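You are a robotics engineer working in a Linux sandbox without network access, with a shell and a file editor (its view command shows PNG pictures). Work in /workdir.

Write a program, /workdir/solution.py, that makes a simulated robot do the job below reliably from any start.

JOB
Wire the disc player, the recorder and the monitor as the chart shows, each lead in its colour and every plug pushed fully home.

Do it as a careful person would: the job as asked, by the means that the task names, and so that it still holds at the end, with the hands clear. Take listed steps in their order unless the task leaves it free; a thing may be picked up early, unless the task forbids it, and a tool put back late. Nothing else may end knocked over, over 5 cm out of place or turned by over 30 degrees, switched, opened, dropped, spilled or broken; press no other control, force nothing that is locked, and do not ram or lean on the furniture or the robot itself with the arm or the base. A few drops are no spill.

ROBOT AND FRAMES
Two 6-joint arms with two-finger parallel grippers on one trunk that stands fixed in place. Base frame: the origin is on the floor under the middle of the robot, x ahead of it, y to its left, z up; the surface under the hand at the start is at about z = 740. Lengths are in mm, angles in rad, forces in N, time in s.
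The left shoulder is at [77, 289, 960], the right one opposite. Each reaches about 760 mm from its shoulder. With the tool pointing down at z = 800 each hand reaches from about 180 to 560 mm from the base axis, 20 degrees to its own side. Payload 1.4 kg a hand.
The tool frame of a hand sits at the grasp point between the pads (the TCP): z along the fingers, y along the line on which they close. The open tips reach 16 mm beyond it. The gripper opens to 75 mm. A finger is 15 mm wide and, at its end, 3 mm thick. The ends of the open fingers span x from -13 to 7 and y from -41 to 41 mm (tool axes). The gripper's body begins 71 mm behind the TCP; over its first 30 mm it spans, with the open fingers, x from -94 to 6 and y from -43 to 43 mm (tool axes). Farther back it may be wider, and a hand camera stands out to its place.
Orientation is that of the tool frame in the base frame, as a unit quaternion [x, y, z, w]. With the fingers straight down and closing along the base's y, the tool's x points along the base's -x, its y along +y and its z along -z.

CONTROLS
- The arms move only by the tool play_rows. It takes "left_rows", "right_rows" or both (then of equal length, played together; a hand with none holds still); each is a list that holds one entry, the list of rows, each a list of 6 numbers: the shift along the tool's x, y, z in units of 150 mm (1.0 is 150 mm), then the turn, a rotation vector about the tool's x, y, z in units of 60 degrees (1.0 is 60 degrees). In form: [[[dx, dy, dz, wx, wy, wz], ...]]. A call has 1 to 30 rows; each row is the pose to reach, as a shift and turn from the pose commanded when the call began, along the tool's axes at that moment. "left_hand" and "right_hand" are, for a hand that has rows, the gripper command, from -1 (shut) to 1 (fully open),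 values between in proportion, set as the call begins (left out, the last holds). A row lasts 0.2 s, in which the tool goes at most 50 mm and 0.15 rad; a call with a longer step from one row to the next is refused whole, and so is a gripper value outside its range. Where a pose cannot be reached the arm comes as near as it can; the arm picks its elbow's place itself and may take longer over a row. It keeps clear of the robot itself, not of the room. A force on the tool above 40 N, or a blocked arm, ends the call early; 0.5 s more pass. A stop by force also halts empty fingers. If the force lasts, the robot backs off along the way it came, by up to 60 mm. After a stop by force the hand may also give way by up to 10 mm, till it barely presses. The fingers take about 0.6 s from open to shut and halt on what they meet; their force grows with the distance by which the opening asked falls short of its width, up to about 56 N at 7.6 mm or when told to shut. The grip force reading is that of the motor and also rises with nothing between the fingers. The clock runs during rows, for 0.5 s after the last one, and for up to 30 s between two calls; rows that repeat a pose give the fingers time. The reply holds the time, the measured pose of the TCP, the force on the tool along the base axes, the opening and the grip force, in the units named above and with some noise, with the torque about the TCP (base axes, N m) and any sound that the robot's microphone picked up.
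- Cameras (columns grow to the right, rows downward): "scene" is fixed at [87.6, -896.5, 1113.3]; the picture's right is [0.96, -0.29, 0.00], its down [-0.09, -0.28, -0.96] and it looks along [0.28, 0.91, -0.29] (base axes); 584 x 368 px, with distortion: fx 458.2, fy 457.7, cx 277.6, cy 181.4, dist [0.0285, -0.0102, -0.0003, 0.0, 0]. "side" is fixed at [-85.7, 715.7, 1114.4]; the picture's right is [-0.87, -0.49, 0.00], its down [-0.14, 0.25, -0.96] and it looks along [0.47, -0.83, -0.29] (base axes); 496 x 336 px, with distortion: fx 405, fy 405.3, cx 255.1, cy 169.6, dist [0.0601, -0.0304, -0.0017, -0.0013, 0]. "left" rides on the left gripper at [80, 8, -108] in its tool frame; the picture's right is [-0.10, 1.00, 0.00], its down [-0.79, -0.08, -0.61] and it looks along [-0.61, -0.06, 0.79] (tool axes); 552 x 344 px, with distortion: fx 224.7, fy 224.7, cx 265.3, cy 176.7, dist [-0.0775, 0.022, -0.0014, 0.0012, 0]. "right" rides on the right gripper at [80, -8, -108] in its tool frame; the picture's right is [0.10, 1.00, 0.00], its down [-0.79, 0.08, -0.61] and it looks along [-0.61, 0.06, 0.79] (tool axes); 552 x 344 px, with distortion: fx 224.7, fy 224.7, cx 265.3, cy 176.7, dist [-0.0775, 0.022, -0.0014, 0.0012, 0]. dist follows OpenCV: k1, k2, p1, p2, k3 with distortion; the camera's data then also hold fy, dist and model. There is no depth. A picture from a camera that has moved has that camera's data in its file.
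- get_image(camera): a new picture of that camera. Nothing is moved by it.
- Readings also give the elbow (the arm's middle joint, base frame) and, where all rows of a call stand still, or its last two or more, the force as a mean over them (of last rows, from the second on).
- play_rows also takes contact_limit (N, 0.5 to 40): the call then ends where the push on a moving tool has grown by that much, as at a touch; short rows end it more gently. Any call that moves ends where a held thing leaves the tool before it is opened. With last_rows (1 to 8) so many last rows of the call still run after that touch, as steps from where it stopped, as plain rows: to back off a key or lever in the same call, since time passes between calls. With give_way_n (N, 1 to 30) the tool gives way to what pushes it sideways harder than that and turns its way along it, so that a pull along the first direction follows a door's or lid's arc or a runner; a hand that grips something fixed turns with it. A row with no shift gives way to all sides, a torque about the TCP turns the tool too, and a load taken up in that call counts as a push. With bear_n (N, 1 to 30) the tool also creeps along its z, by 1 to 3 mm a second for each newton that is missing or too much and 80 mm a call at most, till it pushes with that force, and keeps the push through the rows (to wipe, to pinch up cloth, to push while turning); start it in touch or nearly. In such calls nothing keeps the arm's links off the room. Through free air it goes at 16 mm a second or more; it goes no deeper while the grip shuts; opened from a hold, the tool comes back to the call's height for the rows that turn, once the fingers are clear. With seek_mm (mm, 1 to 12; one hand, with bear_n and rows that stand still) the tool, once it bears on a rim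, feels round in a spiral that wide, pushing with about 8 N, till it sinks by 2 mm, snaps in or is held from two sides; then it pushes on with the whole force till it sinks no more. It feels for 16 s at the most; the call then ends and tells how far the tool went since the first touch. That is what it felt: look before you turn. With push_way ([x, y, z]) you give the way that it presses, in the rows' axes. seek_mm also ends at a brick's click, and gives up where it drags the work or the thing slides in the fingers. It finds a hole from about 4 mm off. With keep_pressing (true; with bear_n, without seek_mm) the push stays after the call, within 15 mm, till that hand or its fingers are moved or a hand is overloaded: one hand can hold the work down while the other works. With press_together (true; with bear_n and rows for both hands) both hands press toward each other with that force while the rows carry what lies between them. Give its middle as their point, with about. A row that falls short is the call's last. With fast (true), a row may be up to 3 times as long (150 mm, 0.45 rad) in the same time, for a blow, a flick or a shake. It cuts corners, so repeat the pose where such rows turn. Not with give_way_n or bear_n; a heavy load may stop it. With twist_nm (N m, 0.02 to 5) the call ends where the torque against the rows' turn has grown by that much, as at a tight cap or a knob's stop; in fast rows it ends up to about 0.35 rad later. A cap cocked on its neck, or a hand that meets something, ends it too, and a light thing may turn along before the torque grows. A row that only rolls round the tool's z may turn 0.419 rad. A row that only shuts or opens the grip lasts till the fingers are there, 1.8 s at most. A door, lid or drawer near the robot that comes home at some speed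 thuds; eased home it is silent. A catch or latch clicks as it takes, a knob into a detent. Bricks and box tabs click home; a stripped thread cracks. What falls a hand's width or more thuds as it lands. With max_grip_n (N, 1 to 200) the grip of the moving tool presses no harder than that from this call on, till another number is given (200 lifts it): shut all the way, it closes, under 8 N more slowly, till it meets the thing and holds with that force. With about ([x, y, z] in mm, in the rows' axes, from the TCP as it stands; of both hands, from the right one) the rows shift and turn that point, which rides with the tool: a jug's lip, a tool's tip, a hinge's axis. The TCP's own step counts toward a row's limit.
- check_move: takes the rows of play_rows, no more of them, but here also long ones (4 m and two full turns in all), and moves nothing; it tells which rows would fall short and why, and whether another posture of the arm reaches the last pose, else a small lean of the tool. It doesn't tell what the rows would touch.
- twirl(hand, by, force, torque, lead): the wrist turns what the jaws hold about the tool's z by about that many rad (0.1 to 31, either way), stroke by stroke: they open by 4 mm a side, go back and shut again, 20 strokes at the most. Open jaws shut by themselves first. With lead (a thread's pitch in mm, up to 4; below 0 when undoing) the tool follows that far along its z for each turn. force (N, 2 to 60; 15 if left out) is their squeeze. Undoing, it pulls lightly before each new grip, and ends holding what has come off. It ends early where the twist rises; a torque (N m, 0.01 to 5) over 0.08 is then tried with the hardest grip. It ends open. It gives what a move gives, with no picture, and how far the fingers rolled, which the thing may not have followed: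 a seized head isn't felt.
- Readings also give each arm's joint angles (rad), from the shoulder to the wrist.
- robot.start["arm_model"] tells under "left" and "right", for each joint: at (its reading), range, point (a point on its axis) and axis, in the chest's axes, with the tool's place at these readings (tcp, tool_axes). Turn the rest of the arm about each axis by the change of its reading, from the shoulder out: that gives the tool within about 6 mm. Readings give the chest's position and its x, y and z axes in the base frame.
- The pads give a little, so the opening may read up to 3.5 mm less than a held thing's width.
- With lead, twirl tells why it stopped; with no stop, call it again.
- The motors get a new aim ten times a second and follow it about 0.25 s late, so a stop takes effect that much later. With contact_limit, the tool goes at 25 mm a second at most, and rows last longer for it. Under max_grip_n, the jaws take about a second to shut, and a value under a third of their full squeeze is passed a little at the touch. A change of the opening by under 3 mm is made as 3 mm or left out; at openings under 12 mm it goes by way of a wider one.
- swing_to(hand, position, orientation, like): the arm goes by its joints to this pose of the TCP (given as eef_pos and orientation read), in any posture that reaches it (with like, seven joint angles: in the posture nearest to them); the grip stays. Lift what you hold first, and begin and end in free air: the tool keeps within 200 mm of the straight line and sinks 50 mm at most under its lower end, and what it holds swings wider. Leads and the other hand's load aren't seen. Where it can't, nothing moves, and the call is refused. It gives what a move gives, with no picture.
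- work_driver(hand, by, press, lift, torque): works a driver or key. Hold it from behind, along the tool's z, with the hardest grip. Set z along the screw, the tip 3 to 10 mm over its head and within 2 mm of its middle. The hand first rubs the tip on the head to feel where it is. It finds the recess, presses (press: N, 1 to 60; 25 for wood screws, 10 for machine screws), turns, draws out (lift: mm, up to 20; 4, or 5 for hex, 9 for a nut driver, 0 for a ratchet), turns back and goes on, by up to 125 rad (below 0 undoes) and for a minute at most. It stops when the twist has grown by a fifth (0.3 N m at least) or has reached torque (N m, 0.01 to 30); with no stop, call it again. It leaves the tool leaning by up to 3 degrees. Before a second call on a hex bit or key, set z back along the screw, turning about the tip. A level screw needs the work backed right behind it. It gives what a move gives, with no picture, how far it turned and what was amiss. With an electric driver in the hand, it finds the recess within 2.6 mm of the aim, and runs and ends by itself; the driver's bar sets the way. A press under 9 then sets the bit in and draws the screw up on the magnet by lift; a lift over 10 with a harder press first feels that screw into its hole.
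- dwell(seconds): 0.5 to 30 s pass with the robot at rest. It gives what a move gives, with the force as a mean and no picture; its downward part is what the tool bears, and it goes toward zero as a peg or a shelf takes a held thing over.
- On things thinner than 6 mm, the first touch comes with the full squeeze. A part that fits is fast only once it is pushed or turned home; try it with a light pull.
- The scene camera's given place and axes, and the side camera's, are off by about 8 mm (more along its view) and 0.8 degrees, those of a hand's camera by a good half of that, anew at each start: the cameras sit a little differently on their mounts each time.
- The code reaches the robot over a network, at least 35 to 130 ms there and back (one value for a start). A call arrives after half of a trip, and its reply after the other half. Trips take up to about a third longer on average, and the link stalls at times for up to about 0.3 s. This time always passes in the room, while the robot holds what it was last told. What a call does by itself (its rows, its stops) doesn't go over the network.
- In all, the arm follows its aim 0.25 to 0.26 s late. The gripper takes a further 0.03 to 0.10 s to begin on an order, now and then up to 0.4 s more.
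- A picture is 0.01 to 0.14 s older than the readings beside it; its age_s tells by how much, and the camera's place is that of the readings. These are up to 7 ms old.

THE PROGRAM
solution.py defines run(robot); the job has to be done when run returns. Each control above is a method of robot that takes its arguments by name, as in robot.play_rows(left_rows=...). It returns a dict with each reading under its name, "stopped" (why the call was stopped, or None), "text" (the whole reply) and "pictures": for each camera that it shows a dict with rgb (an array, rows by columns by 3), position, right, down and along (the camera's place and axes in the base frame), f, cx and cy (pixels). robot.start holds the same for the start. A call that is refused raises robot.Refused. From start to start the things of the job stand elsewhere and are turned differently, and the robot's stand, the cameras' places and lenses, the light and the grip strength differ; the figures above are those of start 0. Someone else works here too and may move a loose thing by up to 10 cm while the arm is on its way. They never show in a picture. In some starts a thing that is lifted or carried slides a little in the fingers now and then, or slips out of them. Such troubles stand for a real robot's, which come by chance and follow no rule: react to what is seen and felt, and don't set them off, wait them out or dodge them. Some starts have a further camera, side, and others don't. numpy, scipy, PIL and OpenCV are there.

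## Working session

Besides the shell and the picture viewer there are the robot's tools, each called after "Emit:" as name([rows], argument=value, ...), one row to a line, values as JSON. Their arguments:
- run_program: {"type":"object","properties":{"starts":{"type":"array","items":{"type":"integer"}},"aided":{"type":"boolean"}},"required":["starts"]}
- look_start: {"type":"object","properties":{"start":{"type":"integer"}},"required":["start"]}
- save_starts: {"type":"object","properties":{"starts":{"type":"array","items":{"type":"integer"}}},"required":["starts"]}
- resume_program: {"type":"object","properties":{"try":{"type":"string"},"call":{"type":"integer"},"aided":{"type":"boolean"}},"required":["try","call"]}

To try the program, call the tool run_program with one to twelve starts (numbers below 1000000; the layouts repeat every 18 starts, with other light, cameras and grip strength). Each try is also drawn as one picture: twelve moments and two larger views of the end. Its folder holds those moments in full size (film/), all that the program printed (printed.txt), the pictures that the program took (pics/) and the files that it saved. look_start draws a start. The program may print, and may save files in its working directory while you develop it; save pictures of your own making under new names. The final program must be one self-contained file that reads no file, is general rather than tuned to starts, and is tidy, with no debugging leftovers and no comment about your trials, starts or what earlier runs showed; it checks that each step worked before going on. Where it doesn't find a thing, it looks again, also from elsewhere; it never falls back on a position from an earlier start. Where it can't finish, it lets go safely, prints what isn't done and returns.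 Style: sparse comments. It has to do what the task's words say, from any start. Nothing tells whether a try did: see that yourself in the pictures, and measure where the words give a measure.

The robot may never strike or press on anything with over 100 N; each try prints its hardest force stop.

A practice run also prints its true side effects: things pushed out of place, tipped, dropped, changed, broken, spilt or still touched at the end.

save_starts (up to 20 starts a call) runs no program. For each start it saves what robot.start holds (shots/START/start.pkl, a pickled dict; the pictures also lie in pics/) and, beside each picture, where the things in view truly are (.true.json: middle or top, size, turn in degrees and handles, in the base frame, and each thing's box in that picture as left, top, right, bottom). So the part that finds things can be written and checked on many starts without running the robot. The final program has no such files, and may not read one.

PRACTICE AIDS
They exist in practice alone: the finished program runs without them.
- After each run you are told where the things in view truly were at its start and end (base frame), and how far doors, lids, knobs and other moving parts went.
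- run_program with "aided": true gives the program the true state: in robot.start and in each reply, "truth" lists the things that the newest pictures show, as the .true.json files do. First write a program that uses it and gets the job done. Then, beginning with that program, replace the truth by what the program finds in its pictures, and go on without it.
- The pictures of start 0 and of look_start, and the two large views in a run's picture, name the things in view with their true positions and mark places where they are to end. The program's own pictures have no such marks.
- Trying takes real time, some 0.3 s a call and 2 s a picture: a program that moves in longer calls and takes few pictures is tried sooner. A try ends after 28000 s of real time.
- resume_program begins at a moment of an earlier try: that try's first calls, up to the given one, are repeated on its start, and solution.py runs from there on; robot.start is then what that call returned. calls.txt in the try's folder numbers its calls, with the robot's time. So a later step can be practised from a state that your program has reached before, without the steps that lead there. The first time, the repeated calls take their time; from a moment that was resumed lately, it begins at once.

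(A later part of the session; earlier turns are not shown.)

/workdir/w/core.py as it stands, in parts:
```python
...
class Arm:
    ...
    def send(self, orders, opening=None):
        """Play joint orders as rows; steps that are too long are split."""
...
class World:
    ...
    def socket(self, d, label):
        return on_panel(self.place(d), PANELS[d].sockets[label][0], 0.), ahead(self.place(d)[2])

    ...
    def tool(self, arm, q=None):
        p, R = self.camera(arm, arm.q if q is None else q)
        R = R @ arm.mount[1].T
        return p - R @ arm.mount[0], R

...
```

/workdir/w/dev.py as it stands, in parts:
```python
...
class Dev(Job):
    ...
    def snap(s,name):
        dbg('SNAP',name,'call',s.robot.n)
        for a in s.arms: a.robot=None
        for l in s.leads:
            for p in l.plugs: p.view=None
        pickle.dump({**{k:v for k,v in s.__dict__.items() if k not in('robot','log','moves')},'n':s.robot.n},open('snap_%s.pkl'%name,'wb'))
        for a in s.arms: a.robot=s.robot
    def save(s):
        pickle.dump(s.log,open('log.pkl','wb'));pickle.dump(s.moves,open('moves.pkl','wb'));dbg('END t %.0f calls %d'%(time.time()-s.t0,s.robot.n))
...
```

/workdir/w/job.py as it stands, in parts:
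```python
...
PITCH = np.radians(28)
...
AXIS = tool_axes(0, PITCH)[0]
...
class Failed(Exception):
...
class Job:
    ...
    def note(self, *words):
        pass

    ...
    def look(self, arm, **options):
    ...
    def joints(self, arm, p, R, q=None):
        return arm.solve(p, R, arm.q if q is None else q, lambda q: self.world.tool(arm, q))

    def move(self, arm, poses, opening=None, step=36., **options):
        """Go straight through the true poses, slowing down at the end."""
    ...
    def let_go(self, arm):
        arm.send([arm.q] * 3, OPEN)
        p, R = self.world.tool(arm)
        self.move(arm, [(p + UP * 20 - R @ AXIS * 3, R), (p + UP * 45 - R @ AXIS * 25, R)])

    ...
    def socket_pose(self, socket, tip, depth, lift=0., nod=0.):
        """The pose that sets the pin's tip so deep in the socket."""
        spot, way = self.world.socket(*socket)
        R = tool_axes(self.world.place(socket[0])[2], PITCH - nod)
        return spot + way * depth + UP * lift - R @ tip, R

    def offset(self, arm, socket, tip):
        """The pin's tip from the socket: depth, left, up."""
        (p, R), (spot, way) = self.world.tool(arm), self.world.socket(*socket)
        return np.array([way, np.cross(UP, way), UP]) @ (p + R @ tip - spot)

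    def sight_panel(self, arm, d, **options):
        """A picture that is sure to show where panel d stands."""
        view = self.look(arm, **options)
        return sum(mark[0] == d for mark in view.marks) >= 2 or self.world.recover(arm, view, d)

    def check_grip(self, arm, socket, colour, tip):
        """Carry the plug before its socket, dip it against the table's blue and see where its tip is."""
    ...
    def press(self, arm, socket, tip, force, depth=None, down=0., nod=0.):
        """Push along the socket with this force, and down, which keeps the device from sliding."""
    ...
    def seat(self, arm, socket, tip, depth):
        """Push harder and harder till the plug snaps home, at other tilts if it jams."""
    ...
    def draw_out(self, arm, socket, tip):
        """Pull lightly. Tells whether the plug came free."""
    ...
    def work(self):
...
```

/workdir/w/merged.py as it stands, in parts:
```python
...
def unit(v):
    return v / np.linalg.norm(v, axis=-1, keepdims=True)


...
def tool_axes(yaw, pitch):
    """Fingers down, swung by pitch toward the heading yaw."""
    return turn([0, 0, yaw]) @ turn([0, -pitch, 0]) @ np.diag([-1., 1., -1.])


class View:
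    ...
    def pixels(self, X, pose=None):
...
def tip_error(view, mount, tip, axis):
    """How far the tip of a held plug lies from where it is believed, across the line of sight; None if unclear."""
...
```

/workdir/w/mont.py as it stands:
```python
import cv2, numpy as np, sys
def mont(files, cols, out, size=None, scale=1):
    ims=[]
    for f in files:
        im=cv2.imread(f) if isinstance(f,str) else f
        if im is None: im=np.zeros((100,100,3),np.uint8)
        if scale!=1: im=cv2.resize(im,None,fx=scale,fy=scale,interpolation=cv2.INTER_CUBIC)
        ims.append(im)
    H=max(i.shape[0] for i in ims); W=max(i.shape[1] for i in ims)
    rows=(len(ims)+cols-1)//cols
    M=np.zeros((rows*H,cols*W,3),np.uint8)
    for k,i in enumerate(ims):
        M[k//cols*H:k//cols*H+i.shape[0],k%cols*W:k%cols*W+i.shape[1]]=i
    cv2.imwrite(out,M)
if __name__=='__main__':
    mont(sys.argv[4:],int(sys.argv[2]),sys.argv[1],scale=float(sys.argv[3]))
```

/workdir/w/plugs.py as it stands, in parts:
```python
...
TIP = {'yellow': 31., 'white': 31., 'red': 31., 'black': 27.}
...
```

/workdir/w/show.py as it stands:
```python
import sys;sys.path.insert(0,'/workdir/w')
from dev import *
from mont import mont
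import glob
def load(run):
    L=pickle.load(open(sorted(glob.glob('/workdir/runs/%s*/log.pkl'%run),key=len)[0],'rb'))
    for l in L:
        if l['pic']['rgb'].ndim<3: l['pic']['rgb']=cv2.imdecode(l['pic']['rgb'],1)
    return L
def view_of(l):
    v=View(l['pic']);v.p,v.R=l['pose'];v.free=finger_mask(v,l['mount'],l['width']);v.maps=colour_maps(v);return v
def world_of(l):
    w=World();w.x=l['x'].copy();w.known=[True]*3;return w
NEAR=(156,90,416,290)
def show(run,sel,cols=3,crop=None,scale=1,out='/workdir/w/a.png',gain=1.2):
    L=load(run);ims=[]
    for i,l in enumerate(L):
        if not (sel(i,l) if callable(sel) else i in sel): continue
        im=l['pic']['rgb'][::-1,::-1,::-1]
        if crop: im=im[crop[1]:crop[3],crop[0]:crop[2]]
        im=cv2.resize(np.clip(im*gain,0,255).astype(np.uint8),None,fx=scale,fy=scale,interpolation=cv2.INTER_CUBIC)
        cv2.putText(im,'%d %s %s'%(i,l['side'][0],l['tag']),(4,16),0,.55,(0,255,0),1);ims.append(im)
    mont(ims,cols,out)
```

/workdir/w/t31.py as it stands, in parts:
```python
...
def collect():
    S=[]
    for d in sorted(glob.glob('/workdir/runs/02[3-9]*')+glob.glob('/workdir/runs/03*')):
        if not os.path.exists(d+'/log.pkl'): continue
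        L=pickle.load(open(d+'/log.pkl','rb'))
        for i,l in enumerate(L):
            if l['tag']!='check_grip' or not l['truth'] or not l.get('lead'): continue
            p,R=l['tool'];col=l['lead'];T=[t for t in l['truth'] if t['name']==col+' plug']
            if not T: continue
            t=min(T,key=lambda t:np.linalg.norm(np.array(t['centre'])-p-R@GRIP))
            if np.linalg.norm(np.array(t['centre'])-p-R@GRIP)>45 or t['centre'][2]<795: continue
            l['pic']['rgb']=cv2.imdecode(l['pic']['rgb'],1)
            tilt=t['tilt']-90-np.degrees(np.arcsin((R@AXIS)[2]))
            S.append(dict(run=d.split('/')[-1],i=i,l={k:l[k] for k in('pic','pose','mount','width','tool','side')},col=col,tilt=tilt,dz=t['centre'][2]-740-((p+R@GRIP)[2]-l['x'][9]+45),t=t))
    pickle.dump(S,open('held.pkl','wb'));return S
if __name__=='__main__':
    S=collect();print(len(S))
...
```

```bash
cd /workdir; grep -E "push|true|offset|last|TEXT" runs/030_start2/dbg.txt | sed -E 's/^\[[0-9]+ #[0-9]+\]//; s/ +/ /g; s/([0-9]\.[0-9])[0-9]+/\1/g' | awk '/true/{print p $0; p=""; next} /push/{p=$0; next} {print}'
```

```text
 offset [-9.6 -1.2 0.7]
 last [-5.8 -1.4 -0.5]
 push 3 0.0 [ 0.4 -0.7 -0.1]  true [522.0, 299.0, 783.0] tilt 0 yaw 0.0 tool pitch -0.4 yaw 0.1 roll -0.1 [776.0, 790.0]
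 push 6 0.0 [ 0.2 -0.8 0.5]  true [522.0, 299.0, 783.0] tilt 0 yaw 0.0 tool pitch -0.2 yaw 0.1 roll -0.1 [776.0, 790.0]
 push 9 0.0 [-0. -0.8 1. ]  true [523.0, 299.0, 784.0] tilt 0 yaw 0.0 tool pitch -0.1 yaw 0.1 roll -0.1 [777.0, 791.0]
 push 12 1.7 [-0.7 3.9 -0. ]  true [522.0, 304.0, 783.0] tilt -1 yaw 1.0 tool pitch -0.6 yaw 0.3 roll -0.0 [776.0, 790.0]
 push 14 4.0 [-1.6 3.7 -2.2]  true [522.0, 304.0, 781.0] tilt -1 yaw 1.0 tool pitch -0.9 yaw 0.4 roll -0.1 [774.0, 788.0]
 push 16 6.3 [-1.9 3.7 -4.4]  true [522.0, 304.0, 779.0] tilt -1 yaw 1.0 tool pitch -1.0 yaw 0.4 roll 0.3 [771.0, 786.0]
 push 18 8.6 [-2.6 4.1 -8.2]  true [522.0, 304.0, 774.0] tilt -1 yaw 1.0 tool pitch -1.1 yaw 0.5 roll 0.6 [767.0, 782.0]
 push -3 0 [-21.9 2.7 -15.7]  true [498.0, 302.0, 769.0] tilt -4 yaw 1.0 tool pitch -4.1 yaw 0.3 roll 0.3 [760.0, 777.0]
 offset [-8.9 -0.5 1.3]
 last [-3.1 -0.4 1.2]
 push 3 0.0 [ 2.6 -0.5 -0.6]  true [525.0, 300.0, 785.0] tilt 0 yaw 0.0 tool pitch 0.0 yaw -0.0 roll -0.0 [778.0, 792.0]
 push 6 0.0 [ 4.4 -0.3 0. ]  true [527.0, 300.0, 785.0] tilt 1 yaw 0.0 tool pitch 0.3 yaw 0.0 roll 0.0 [778.0, 792.0]
 push 9 0.0 [ 6.7 -0.4 0.6]  true [530.0, 300.0, 785.0] tilt 1 yaw 0.0 tool pitch 0.8 yaw 0.0 roll 0.0 [777.0, 792.0]
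 push 12 1.7 [ 8.2 -0.5 0.7]  true [531.0, 300.0, 785.0] tilt 0 yaw 0.0 tool pitch 0.3 yaw 0.0 roll 0.0 [778.0, 792.0]
 push 14 4.0 [ 7.7 -0.5 0.4]  true [531.0, 300.0, 785.0] tilt 0 yaw 0.0 tool pitch 0.1 yaw 0.0 roll 0.0 [778.0, 792.0]
 push 16 6.3 [ 7.3 -0.4 -0.1]  true [532.0, 300.0, 785.0] tilt 0 yaw 0.0 tool pitch 0.1 yaw 0.3 roll -0.0 [778.0, 792.0]
 push 18 8.6 [ 7.2 -0.4 -0.7]  true [532.0, 300.0, 785.0] tilt 0 yaw 0.0 tool pitch 0.1 yaw 0.2 roll 0.0 [778.0, 792.0]
 push 20 10.9 [ 6.7 -0.4 -1.9]  true [532.0, 300.0, 784.0] tilt 2 yaw 0.0 tool pitch 0.0 yaw 0.3 roll -0.0 [776.0, 792.0]
 push 22 13.2 [ 6. -0.2 -2.7]  true [532.0, 300.0, 784.0] tilt 2 yaw 0.0 tool pitch -0.0 yaw 0.3 roll 0.0 [776.0, 792.0]
 push 24 15.5 [ 6.2 -0.4 -2.1]  true [532.0, 300.0, 784.0] tilt 3 yaw 0.0 tool pitch 0.1 yaw 0.3 roll 0.2 [776.0, 792.0]
 push 26 17.8 [ 5.7 -0.4 -2.3]  true [532.0, 300.0, 784.0] tilt 3 yaw 0.0 tool pitch 0.1 yaw 0.3 roll 0.2 [776.0, 792.0]
 push 28 20.1 [ 4.9 -0. -3.2]  true [532.0, 300.0, 784.0] tilt 3 yaw 0.0 tool pitch 0.1 yaw 0.3 roll 0.3 [776.0, 792.0]
 TEXT 103 None ['heard: snap']
 push 12 1.7 [11.9 -0.1 -2.5] SNAP true [535.0, 300.0, 785.0] tilt -1 yaw 0.0 tool pitch -3.9 yaw 0.4 roll 0.4 [778.0, 792.0]
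 offset [-10.2 1.5 -2. ]
 last [-5.7 -0.1 -0.7]
 push 3 0.0 [ 2.7 -0.4 1.2]  true [525.0, 130.0, 785.0] tilt 0 yaw 0.0 tool pitch 0.1 yaw -0.1 roll 0.1 [777.0, 793.0]
 push 6 0.0 [7.2 0.7 2. ]  true [530.0, 130.0, 785.0] tilt 0 yaw 0.0 tool pitch 0.3 yaw 0.2 roll -0.0 [777.0, 793.0]
 push 9 0.0 [7.3 1. 1.6]  true [531.0, 130.0, 785.0] tilt -1 yaw 0.0 tool pitch -0.2 yaw 0.2 roll 0.3 [777.0, 793.0]
 push 12 0.5 [8.3 1.3 2.1]  true [531.0, 130.0, 785.0] tilt -1 yaw 0.0 tool pitch -0.3 yaw 0.3 roll 0.4 [777.0, 793.0]
 push 14 2.8 [8.4 1.1 2.4]  true [532.0, 130.0, 785.0] tilt -1 yaw 0.0 tool pitch -0.3 yaw 0.1 roll 0.5 [777.0, 794.0]
 push 16 5.1 [8. 2.1 1.1]  true [532.0, 130.0, 785.0] tilt -1 yaw 0.0 tool pitch -0.5 yaw 0.2 roll 0.6 [777.0, 794.0]
 TEXT 139 None ['heard: snap']
 push 18 7.4 [10.2 1.9 1.1] SNAP true [536.0, 130.0, 785.0] tilt 0 yaw 0.0 tool pitch 0.1 yaw 0.3 roll 0.4 [777.0, 793.0]
```

```bash
cd /workdir/w; cat > t32.py <<'E'
from show import *
S=pickle.load(open('held.pkl','rb'))
NORMAL=tool_axes(0,PITCH)[2]
SHAPE={0:dict(collar=(19.5,4.2),pin=(30,1.4)),1:dict(collar=(19,4.7),pin=(26,2.6))}
def arcs(colour,collar=None,pin=None):
    sh=SHAPE[colour=='black'];collar=collar or sh['collar'];pin=pin or sh['pin']
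    P=[]
    for (s,r),angles,w in (((13,6.5),(.5,.65,.8,.95,1.1),1),(collar,(.45,.75,1.05),.7),(pin,(0,.5),1),((-13,6.5),(1.75,1.9,2.05,2.2,2.35),1),((-13,6.5),(.2,.6,1.),.4)):
        for a in angles:
            for side in (-1,1):
                o=np.array([0,side*np.sin(a),np.cos(a)]);P.append((o*r+[s,0,0],o,w))
    return map(np.array,zip(*P))
def fit(view,mount,colour,draw=False,**kw):
    P,O,W=arcs(colour,**kw)
    img=np.log(cv2.GaussianBlur(view.rgb,(0,0),.6)+12)
    sight=unit(GRIP-mount[0]);up=unit(AXIS-sight*(AXIS@sight));up[1]=0
    tilts=np.radians(np.arange(-20,50.1,1));offs=np.arange(-10,8,.25)
    side=np.array([0,1.,0])
    B=np.array([[AXIS*np.cos(t)+NORMAL*np.sin(t),side,NORMAL*np.cos(t)-AXIS*np.sin(t)] for t in tilts])
    X=GRIP+offs[:,None,None,None]*up+(P@B)[None]
    p=view.pixels(X,mount);n=unit(view.pixels(X+(O@B)[None]*.1,mount)-p)
    def at(im,q): return cv2.remap(im,q.reshape(-1,len(P),2).astype(np.float32),None,cv2.INTER_LINEAR)
    d=at(img,p+n*.9)-at(img,p-n*.9)
    e=np.linalg.norm(d-.6*d.mean(-1,keepdims=True),axis=-1)
    sc=(np.tanh(e/.35)*at(view.free,p)@W/W.sum()).reshape(len(offs),len(tilts))
    sc2=sc-.0015*abs(np.degrees(tilts))-.004*abs(offs)[:,None]
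    i,j=np.unravel_index(sc2.argmax(),sc.shape)
    return offs[i],np.degrees(tilts[j]),sc[i,j],p[i,j]
if __name__=='__main__':
    ims=[];R=[]
    for s in S:
        l=s['l'];v=view_of(l);o,t,sc,p=fit(v,l['mount'],s['col'])
        e=tip_error(v,l['mount'],GRIP+AXIS*TIP[s['col']],AXIS)
        R.append((COLOURS.index(s['col']),s['tilt'],t,o,sc,e[0] if e else np.nan))
        if abs(t-s['tilt'])>3:
            c=v.pixels(GRIP,l['mount']).astype(int);im=l['pic']['rgb'][c[1]-45:c[1]+45,c[0]-30:c[0]+30,::-1]
            im=cv2.resize(np.clip(im*1.3,0,255).astype(np.uint8),None,fx=3,fy=3,interpolation=cv2.INTER_CUBIC)
            for q in (p-c+[30,45]+.5)*3: cv2.circle(im,(int(q[0]),int(q[1])),1,(0,255,0),-1)
            im=im[::-1,::-1].copy();cv2.putText(im,'%.0f/%.0f %.1f %.2f'%(s['tilt'],t,o,sc),(4,16),0,.5,(0,255,0),1);ims.append(im)
    R=np.array(R)
    for k in range(4):
        A=R[R[:,0]==k];d=A[:,2]-A[:,1];print(COLOURS[k],len(A),'tilt err med %.1f mad %.1f'%(np.median(d),1.5*np.median(abs(d-np.median(d)))),'bad',(abs(d)>3).sum(),'off med %.1f'%np.median(A[:,3]),'score',np.percentile(A[:,4],[0,10,50]).round(2).tolist())
    if ims: mont(ims[:24],8,'a.png')
E
python3 t32.py
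```

```text
yellow 48 tilt err med -2.4 mad 2.5 bad 21 off med -0.8 score [0.33, 0.42, 0.51]
white 22 tilt err med 0.2 mad 0.9 bad 5 off med 0.5 score [0.24, 0.27, 0.31]
red 24 tilt err med -3.1 mad 2.7 bad 17 off med -0.8 score [0.32, 0.45, 0.51]
black 23 tilt err med -5.4 mad 1.5 bad 20 off med -0.2 score [0.26, 0.29, 0.37]
```

View /workdir/w/a.png

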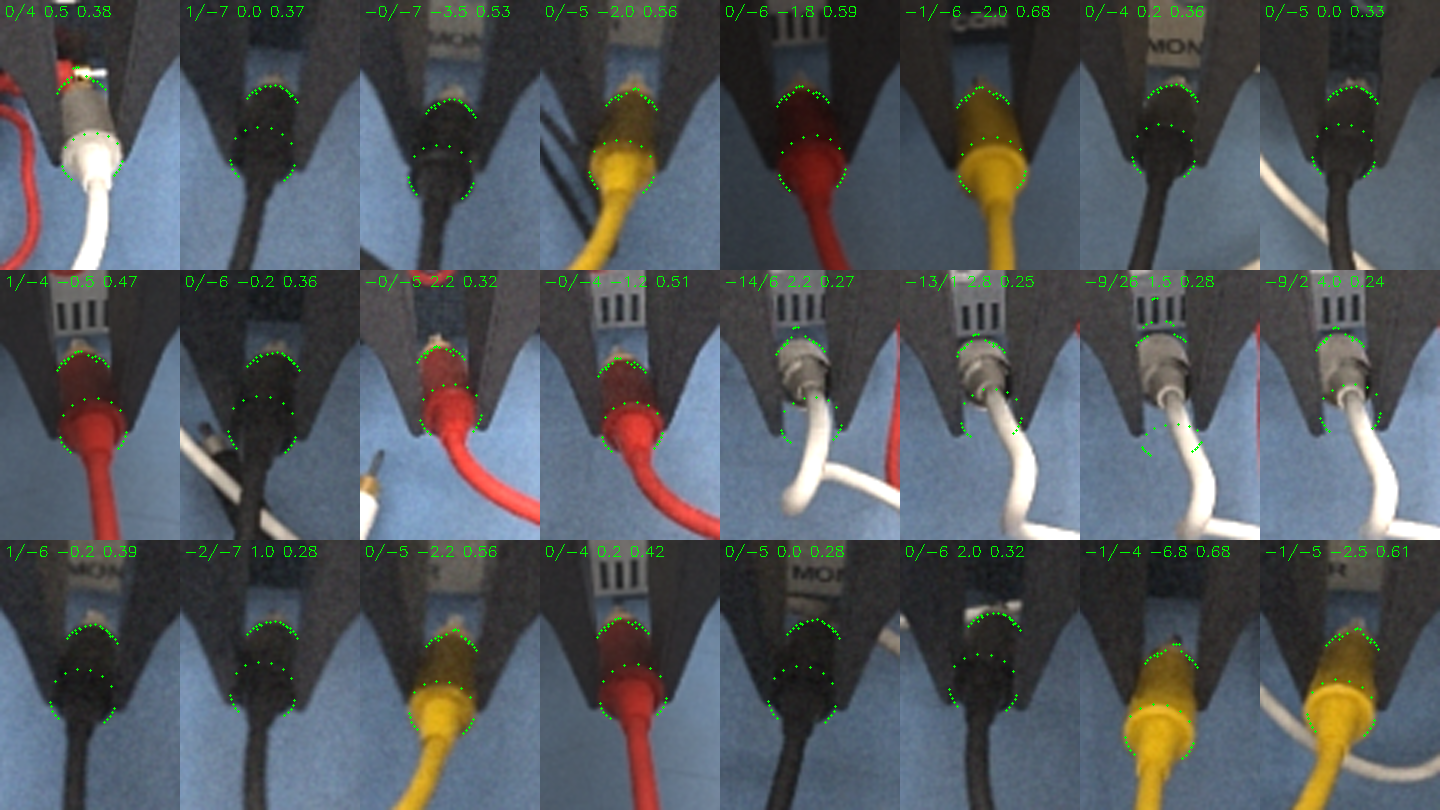

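```bash
cd /workdir/w; cat > t33.py <<'E'
from show import *
S=pickle.load(open('held.pkl','rb'))
NORMAL=tool_axes(0,PITCH)[2]
def profile(colour):
    s=np.arange(-25,TIP[colour]-.9,1.)
    r=np.where(s<-13,3+(s+25)*.11,np.where(s<=13,6.5,np.where(s<=19,4.6 if colour=='black' else 4.1,2.5 if colour=='black' else 1.3)))
    return s,r
def fit(view,mount,colour):
    s,r=profile(colour)
    sight=unit(GRIP-mount[0]);up=unit(np.cross(sight,[0,1,0]));up*=np.sign(up@AXIS)
    side=np.cross(up,sight)
    V,U=np.meshgrid(np.arange(-34,34,.25),np.arange(-10,10.1,.5),indexing='ij')
    X=GRIP+V[...,None]*up+U[...,None]*side
    at=view.pixels(X,mount).astype(np.float32)
    table,free=(cv2.remap(m,at,None,cv2.INTER_LINEAR) for m in (view.maps['table'],view.free))
    D=(X-mount[0])[40:-40];tilts=np.arange(-22,50.1,2);scores=[];sils=[]
    for t in np.radians(tilts):
        axis=AXIS*np.cos(t)+NORMAL*np.sin(t);e=mount[0]-GRIP
        d=D/(D@axis)[...,None]-axis;e0=e-axis*(e@axis);k=s-e@axis
        dist=np.sqrt(np.maximum(e0@e0+2*(d@e0)[...,None]*k+(d*d).sum(-1)[...,None]*k*k,0))-r
        gap=dist.min(-1)
        sil=np.clip(.5-gap/.6,0,1).astype(np.float32);sils.append(sil)
        T=(sil-.0).astype(np.float32)
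        scores.append(cv2.matchTemplate(((1-table)*.35-table)*free,T,cv2.TM_CCORR)[:,0]*.125)
    sc=np.array(scores);offs=np.arange(-10,10.1,.25)
    j,i=np.unravel_index(sc.argmax(),sc.shape)
    return offs[i],tilts[j],sc,np.dstack([table*free,np.pad(sils[j],((i,80-i),(0,0))),1-free])
if __name__=='__main__':
    ims=[];R=[]
    for s in S:
        l=s['l'];v=view_of(l);o,t,sc,im=fit(v,l['mount'],s['col'])
        R.append((COLOURS.index(s['col']),s['tilt'],t,o,sc.max()))
        if abs(t-s['tilt'])>3 or len(ims)<2:
            im=cv2.resize((im[::-1]*255).astype(np.uint8),None,fx=3,fy=1.5);cv2.putText(im,'%s %.0f/%.0f %.1f'%(s['col'][0],s['tilt'],t,o),(4,16),0,.45,(255,255,255),1);ims.append(im)
    R=np.array(R)
    for k in range(4):
        A=R[R[:,0]==k];d=A[:,2]-A[:,1];print(COLOURS[k],len(A),'tilt err med %.1f mad %.1f'%(np.median(d),1.5*np.median(abs(d-np.median(d)))),'bad',(abs(d)>3).sum(),'off med %.1f'%np.median(A[:,3]),'score',np.percentile(A[:,4],[0,10,50]).round(2).tolist())
    if ims: mont(ims[:24],12,'a.png')
E
time python3 t33.py
```

```text
yellow 48 tilt err med 1.2 mad 2.1 bad 13 off med -0.2 score [68.35, 76.98, 84.82]
white 22 tilt err med -4.5 mad 3.0 bad 17 off med 1.4 score [38.64, 43.73, 70.03]
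red 24 tilt err med -0.1 mad 2.1 bad 8 off med -0.2 score [70.57, 76.1, 82.41]
black 23 tilt err med -8.5 mad 5.7 bad 21 off med 1.2 score [46.08, 51.22, 58.39]
real	0m19.645s
user	0m19.729s
sys	0m0.092s
```

View /workdir/w/a.png

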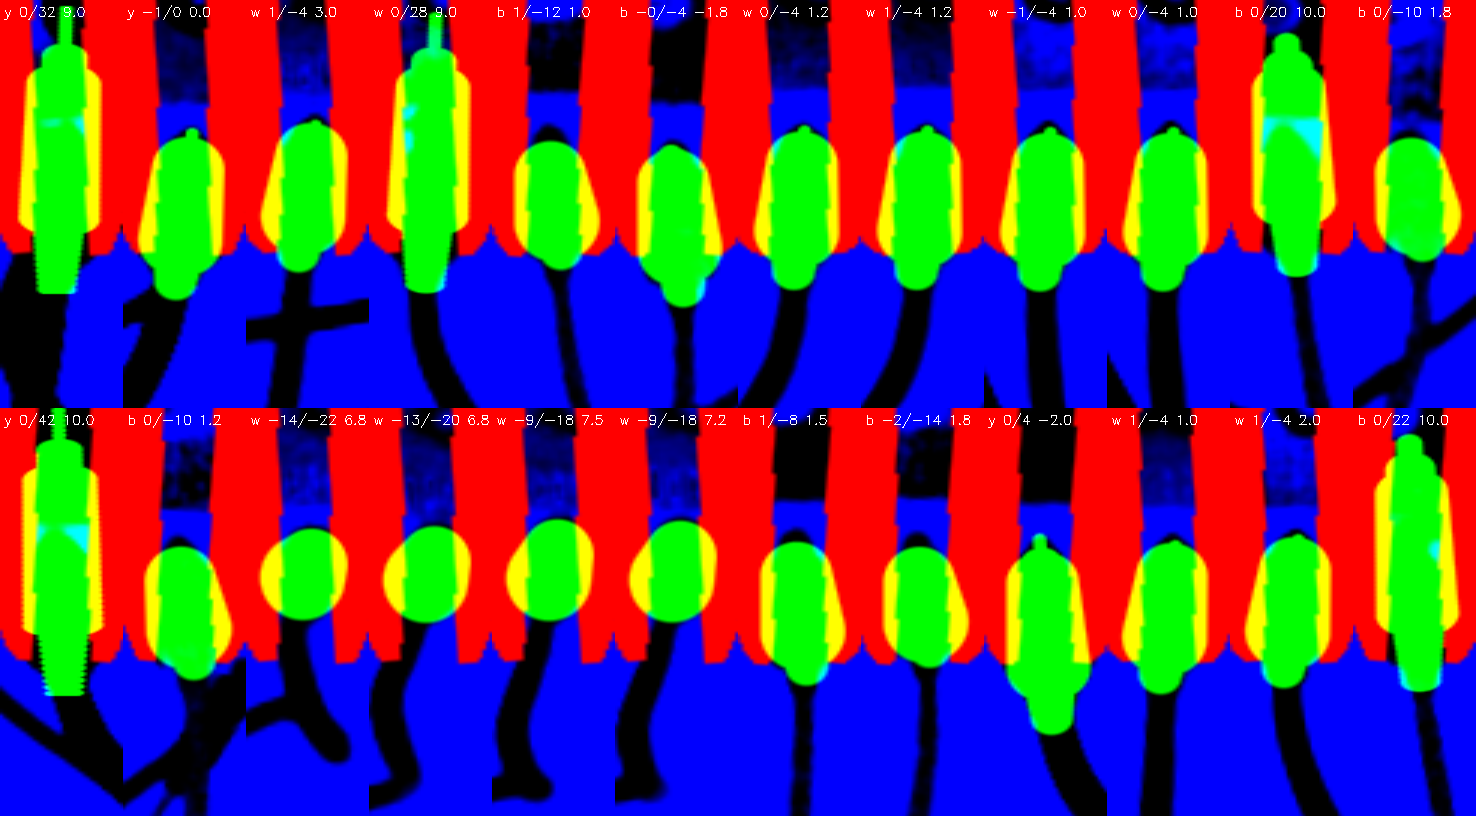

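```bash
cd /workdir/w; cat > t33.py <<'E'
from show import *
S=pickle.load(open('held.pkl','rb'))
NORMAL=tool_axes(0,PITCH)[2]
def profile(colour):
    s=np.arange(-25,13.5 if colour=='black' else END,1.)
    r=np.where(s<-13,3+(s+25)*.11,np.where(s<=13,6.5,np.where(s<=19,4.1,1.3)))
    return s,r
END=30.5;C=.15
def grad(a): return np.dstack([cv2.Sobel(a,-1,1,0,ksize=3),cv2.Sobel(a,-1,0,1,ksize=3)])/8/.4
def fit(view,mount,colour):
    s,r=profile(colour)
    sight=unit(GRIP-mount[0]);up=unit(np.cross(sight,[0,1,0]));up*=np.sign(up@AXIS)
    side=np.cross(up,sight)
    V,U=np.meshgrid(np.arange(-34,34,.4),np.arange(-10,10.1,.4),indexing='ij')
    X=GRIP+V[...,None]*up+U[...,None]*side
    at=view.pixels(X,mount).astype(np.float32)
    rgb,table,free=(cv2.remap(m,at,None,cv2.INTER_LINEAR) for m in (cv2.GaussianBlur(view.rgb,(0,0),.5),view.maps['table'],view.free))
    blue=np.average(rgb,(0,1),table*free+1e-6)
    ch=(-rgb[...,2]/blue[2] if colour=='black' else 1.5*(rgb[...,0]/blue[0]-rgb[...,2]/blue[2])).astype(np.float32)
    G=grad(ch);G/=((G*G).sum(-1,keepdims=True)+.1**2)**.35
    F=np.dstack([G,-C+0*ch])*free[...,None]
    D=(X-mount[0])[25:-25];tilts=np.arange(-22,50.1,2);scores=[];sils=[]
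    for t in np.radians(tilts):
        axis=AXIS*np.cos(t)+NORMAL*np.sin(t);e=mount[0]-GRIP
        d=D/(D@axis)[...,None]-axis;e0=e-axis*(e@axis);k=s-e@axis
        dist=np.sqrt(np.maximum(e0@e0+2*(d@e0)[...,None]*k+(d*d).sum(-1)[...,None]*k*k,0))-r
        sil=np.clip(.5-dist.min(-1)/.8,0,1).astype(np.float32);sils.append(sil)
        T=grad(sil)*(dist.argmin(-1)>0)[...,None];T=np.dstack([T,np.linalg.norm(T,axis=-1)])
        scores.append(cv2.matchTemplate(F.astype(np.float32),T.astype(np.float32),cv2.TM_CCORR)[:,0]*.16)
    sc=np.array(scores);offs=np.arange(-10,10.1,.4)
    j,i=np.unravel_index((sc-.04*abs(tilts)[:,None]).argmax(),sc.shape)
    im=np.clip(rgb*1.3,0,255)[...,::-1]*(.6+.4*free[...,None]);m=np.pad(sils[j],((i,50-i),(0,0)))
    im=cv2.resize(im,None,fx=2.4,fy=2.4);m=cv2.resize(m,None,fx=2.4,fy=2.4);im[abs(m-.5)<.15]=(0,255,0)
    return offs[i],tilts[j],sc[j,i],im
if __name__=='__main__':
    ims=[];R=[]
    for s in S:
        l=s['l'];v=view_of(l);o,t,sc,im=fit(v,l['mount'],s['col'])
        R.append((COLOURS.index(s['col']),s['tilt'],t,o,sc))
        if abs(t-s['tilt'])>3.5 or len(ims)<1:
            im=im[::-1].astype(np.uint8).copy();cv2.putText(im,'%.0f/%.0f %.1f %.0f'%(s['tilt'],t,o,sc),(4,16),0,.45,(255,255,255),1);ims.append(im)
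    R=np.array(R)
    for k in range(4):
        A=R[R[:,0]==k];d=A[:,2]-A[:,1];print(COLOURS[k],len(A),'tilt err med %.1f mad %.1f'%(np.median(d),1.5*np.median(abs(d-np.median(d)))),'bad',(abs(d)>3.5).sum(),'off med %.1f'%np.median(A[:,3]),'score',np.percentile(A[:,4],[0,10,50]).round(2).tolist())
    if ims: mont(ims[:24],12,'a.png')
E
time python3 t33.py
```

```text
yellow 48 tilt err med 3.5 mad 2.9 bad 28 off med -1.2 score [9.83, 14.34, 19.59]
white 22 tilt err med 1.5 mad 3.0 bad 9 off med 0.6 score [5.79, 6.25, 12.7]
red 24 tilt err med 3.8 mad 3.1 bad 13 off med -0.4 score [10.79, 14.48, 16.77]
black 23 tilt err med -4.0 mad 2.5 bad 13 off med 0.0 score [5.05, 7.24, 9.17]
real	0m21.333s
user	0m21.398s
sys	0m0.120s
```

View /workdir/w/a.png

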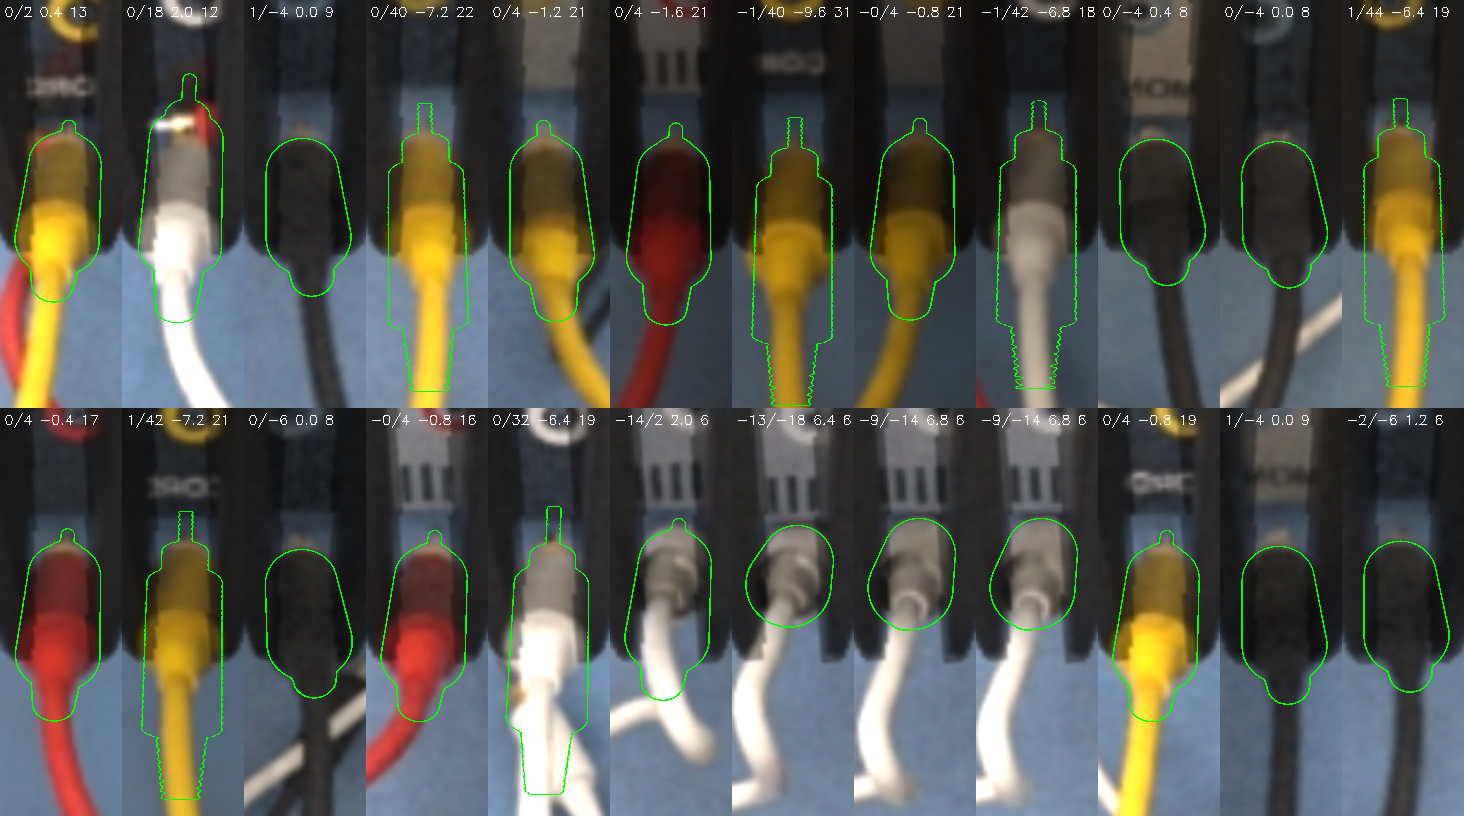

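```bash
cd /workdir/w; cp job.py job_v3.py; cp core.py core_v3.py; cp plugs.py plugs_v3.py; cat > x1.py <<'E'
import sys; sys.path.insert(0,'/workdir/w')
from dev import *
NORMAL=tool_axes(0,PITCH)[2];SIDE=np.array([0,1.,0])
class Stop(Exception): pass
class X(Dev):
    def true(s,arm,socket,*w):
        T=s.robot.get_image(camera=arm.side)['truth'];spot=s.world.socket(*socket)[0]
        T=[t for t in T if t['name']==s.now+' plug']
        if not T: return
        t=min(T,key=lambda t:np.linalg.norm(np.array(t['centre'])-spot))
        p,R=s.world.tool(arm)
        s.note('   true',*w,t['centre'],'tilt',t['tilt']-90,'yaw',t['yaw']+90,'tool %.1f'%(np.degrees(np.arcsin((R@AXIS)[2]))),'w',arm.width)
    def nudge(s,arm,pose):
        q=s.joints(arm,*pose);step=q-arm.q
        order=np.where(step*arm.play>0,arm.order+step,q+arm.lead(q,step))
        arm.send([np.where(abs(step)>5e-4,order,arm.order)]*2)
    def aim(s,arm,socket,tip):
        s.move(arm,[s.socket_pose(socket,tip,-13),s.socket_pose(socket,tip,-7)],step=6)
        errs=[s.offset(arm,socket,tip)]
        for depth in (-5.5,-4,-3):
            if np.linalg.norm(errs[-1][1:])<.6: break
            s.nudge(arm,s.socket_pose(socket,tip,depth));errs.append(s.offset(arm,socket,tip))
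        s.note('aim',*errs)
    def peck(s,arm,socket,tip):
        start=s.offset(arm,socket,tip)[0]
        q0,order=arm.q,arm.order
        path=[s.joints(arm,*s.socket_pose(socket,tip,d)) for d in np.r_[np.arange(start+2,9,2.),9]]
        way=path[-1]-path[0]
        lead=np.where(way*arm.play>0,order-q0,arm.lead(q0,way))
        arm.send([q+lead for q in path+path[-1:]])
        felt=s.offset(arm,socket,tip);s.note('peck',felt);s.true(arm,socket)
        return felt
    def plug_in(s,arm,socket,colour,centre):
        tip=s.check_grip(arm,socket,colour,centre+AXIS*TIP[colour])
        s.move(arm,[s.socket_pose(socket,tip,-32,15),s.socket_pose(socket,tip,-25)],step=25)
        s.sight_panel(arm,socket[0])
        s.move(arm,[s.socket_pose(socket,tip,-11)],step=8);s.look(arm)
        d0=s.peck(arm,socket,tip-SIDE*6*arm.sign)[0]
        sight=unit(tip-arm.mount[0]);sight[1]=0
        tip=tip-sight*d0/(sight@AXIS)
        for left,up in ((0,0),(0,2),(0,-2),(1.7,1),(-1.7,1),(1.7,-1),(-1.7,-1),(0,4),(0,-4)):
            t=tip-SIDE*left-NORMAL*up
            s.aim(arm,socket,t)
            felt=s.peck(arm,socket,t)
            if felt[0]>1.8: break
        else: raise Failed('no hole')
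        s.note('HOLE',colour,socket,arm.side,'d0 %.1f'%d0,(left,up),felt);tip=t;arm.snapped=False
        s.args=(arm.side,socket,tip);s.snap('e%d'%s.robot.n)
        for force in (3,6,9):
            felt,_=s.press(arm,socket,tip,force)
        s.true(arm,socket)
        s.snap('s%d'%s.robot.n)
        if not(arm.snapped or s.seat(arm,socket,tip,felt[0])):
            s.true(arm,socket,'JAM');s.draw_out(arm,socket,tip);s.move(arm,[s.socket_pose(socket,tip,-30)],step=15);raise Failed('jam')
        s.note('RESULT',socket,'heard')
        s.count=getattr(s,'count',0)+1
        if s.count>=6: s.let_go(arm);raise Stop()
def run(robot):
    c=X(robot)
    try: c.work()
    except (Failed,Stop) as why: print('Stopped',why)
    finally: c.save()
E
cat > ../solution.py <<'E'
import sys; sys.path.insert(0,'/workdir/w')
from x1 import *
E
```

```text
(no output)
```

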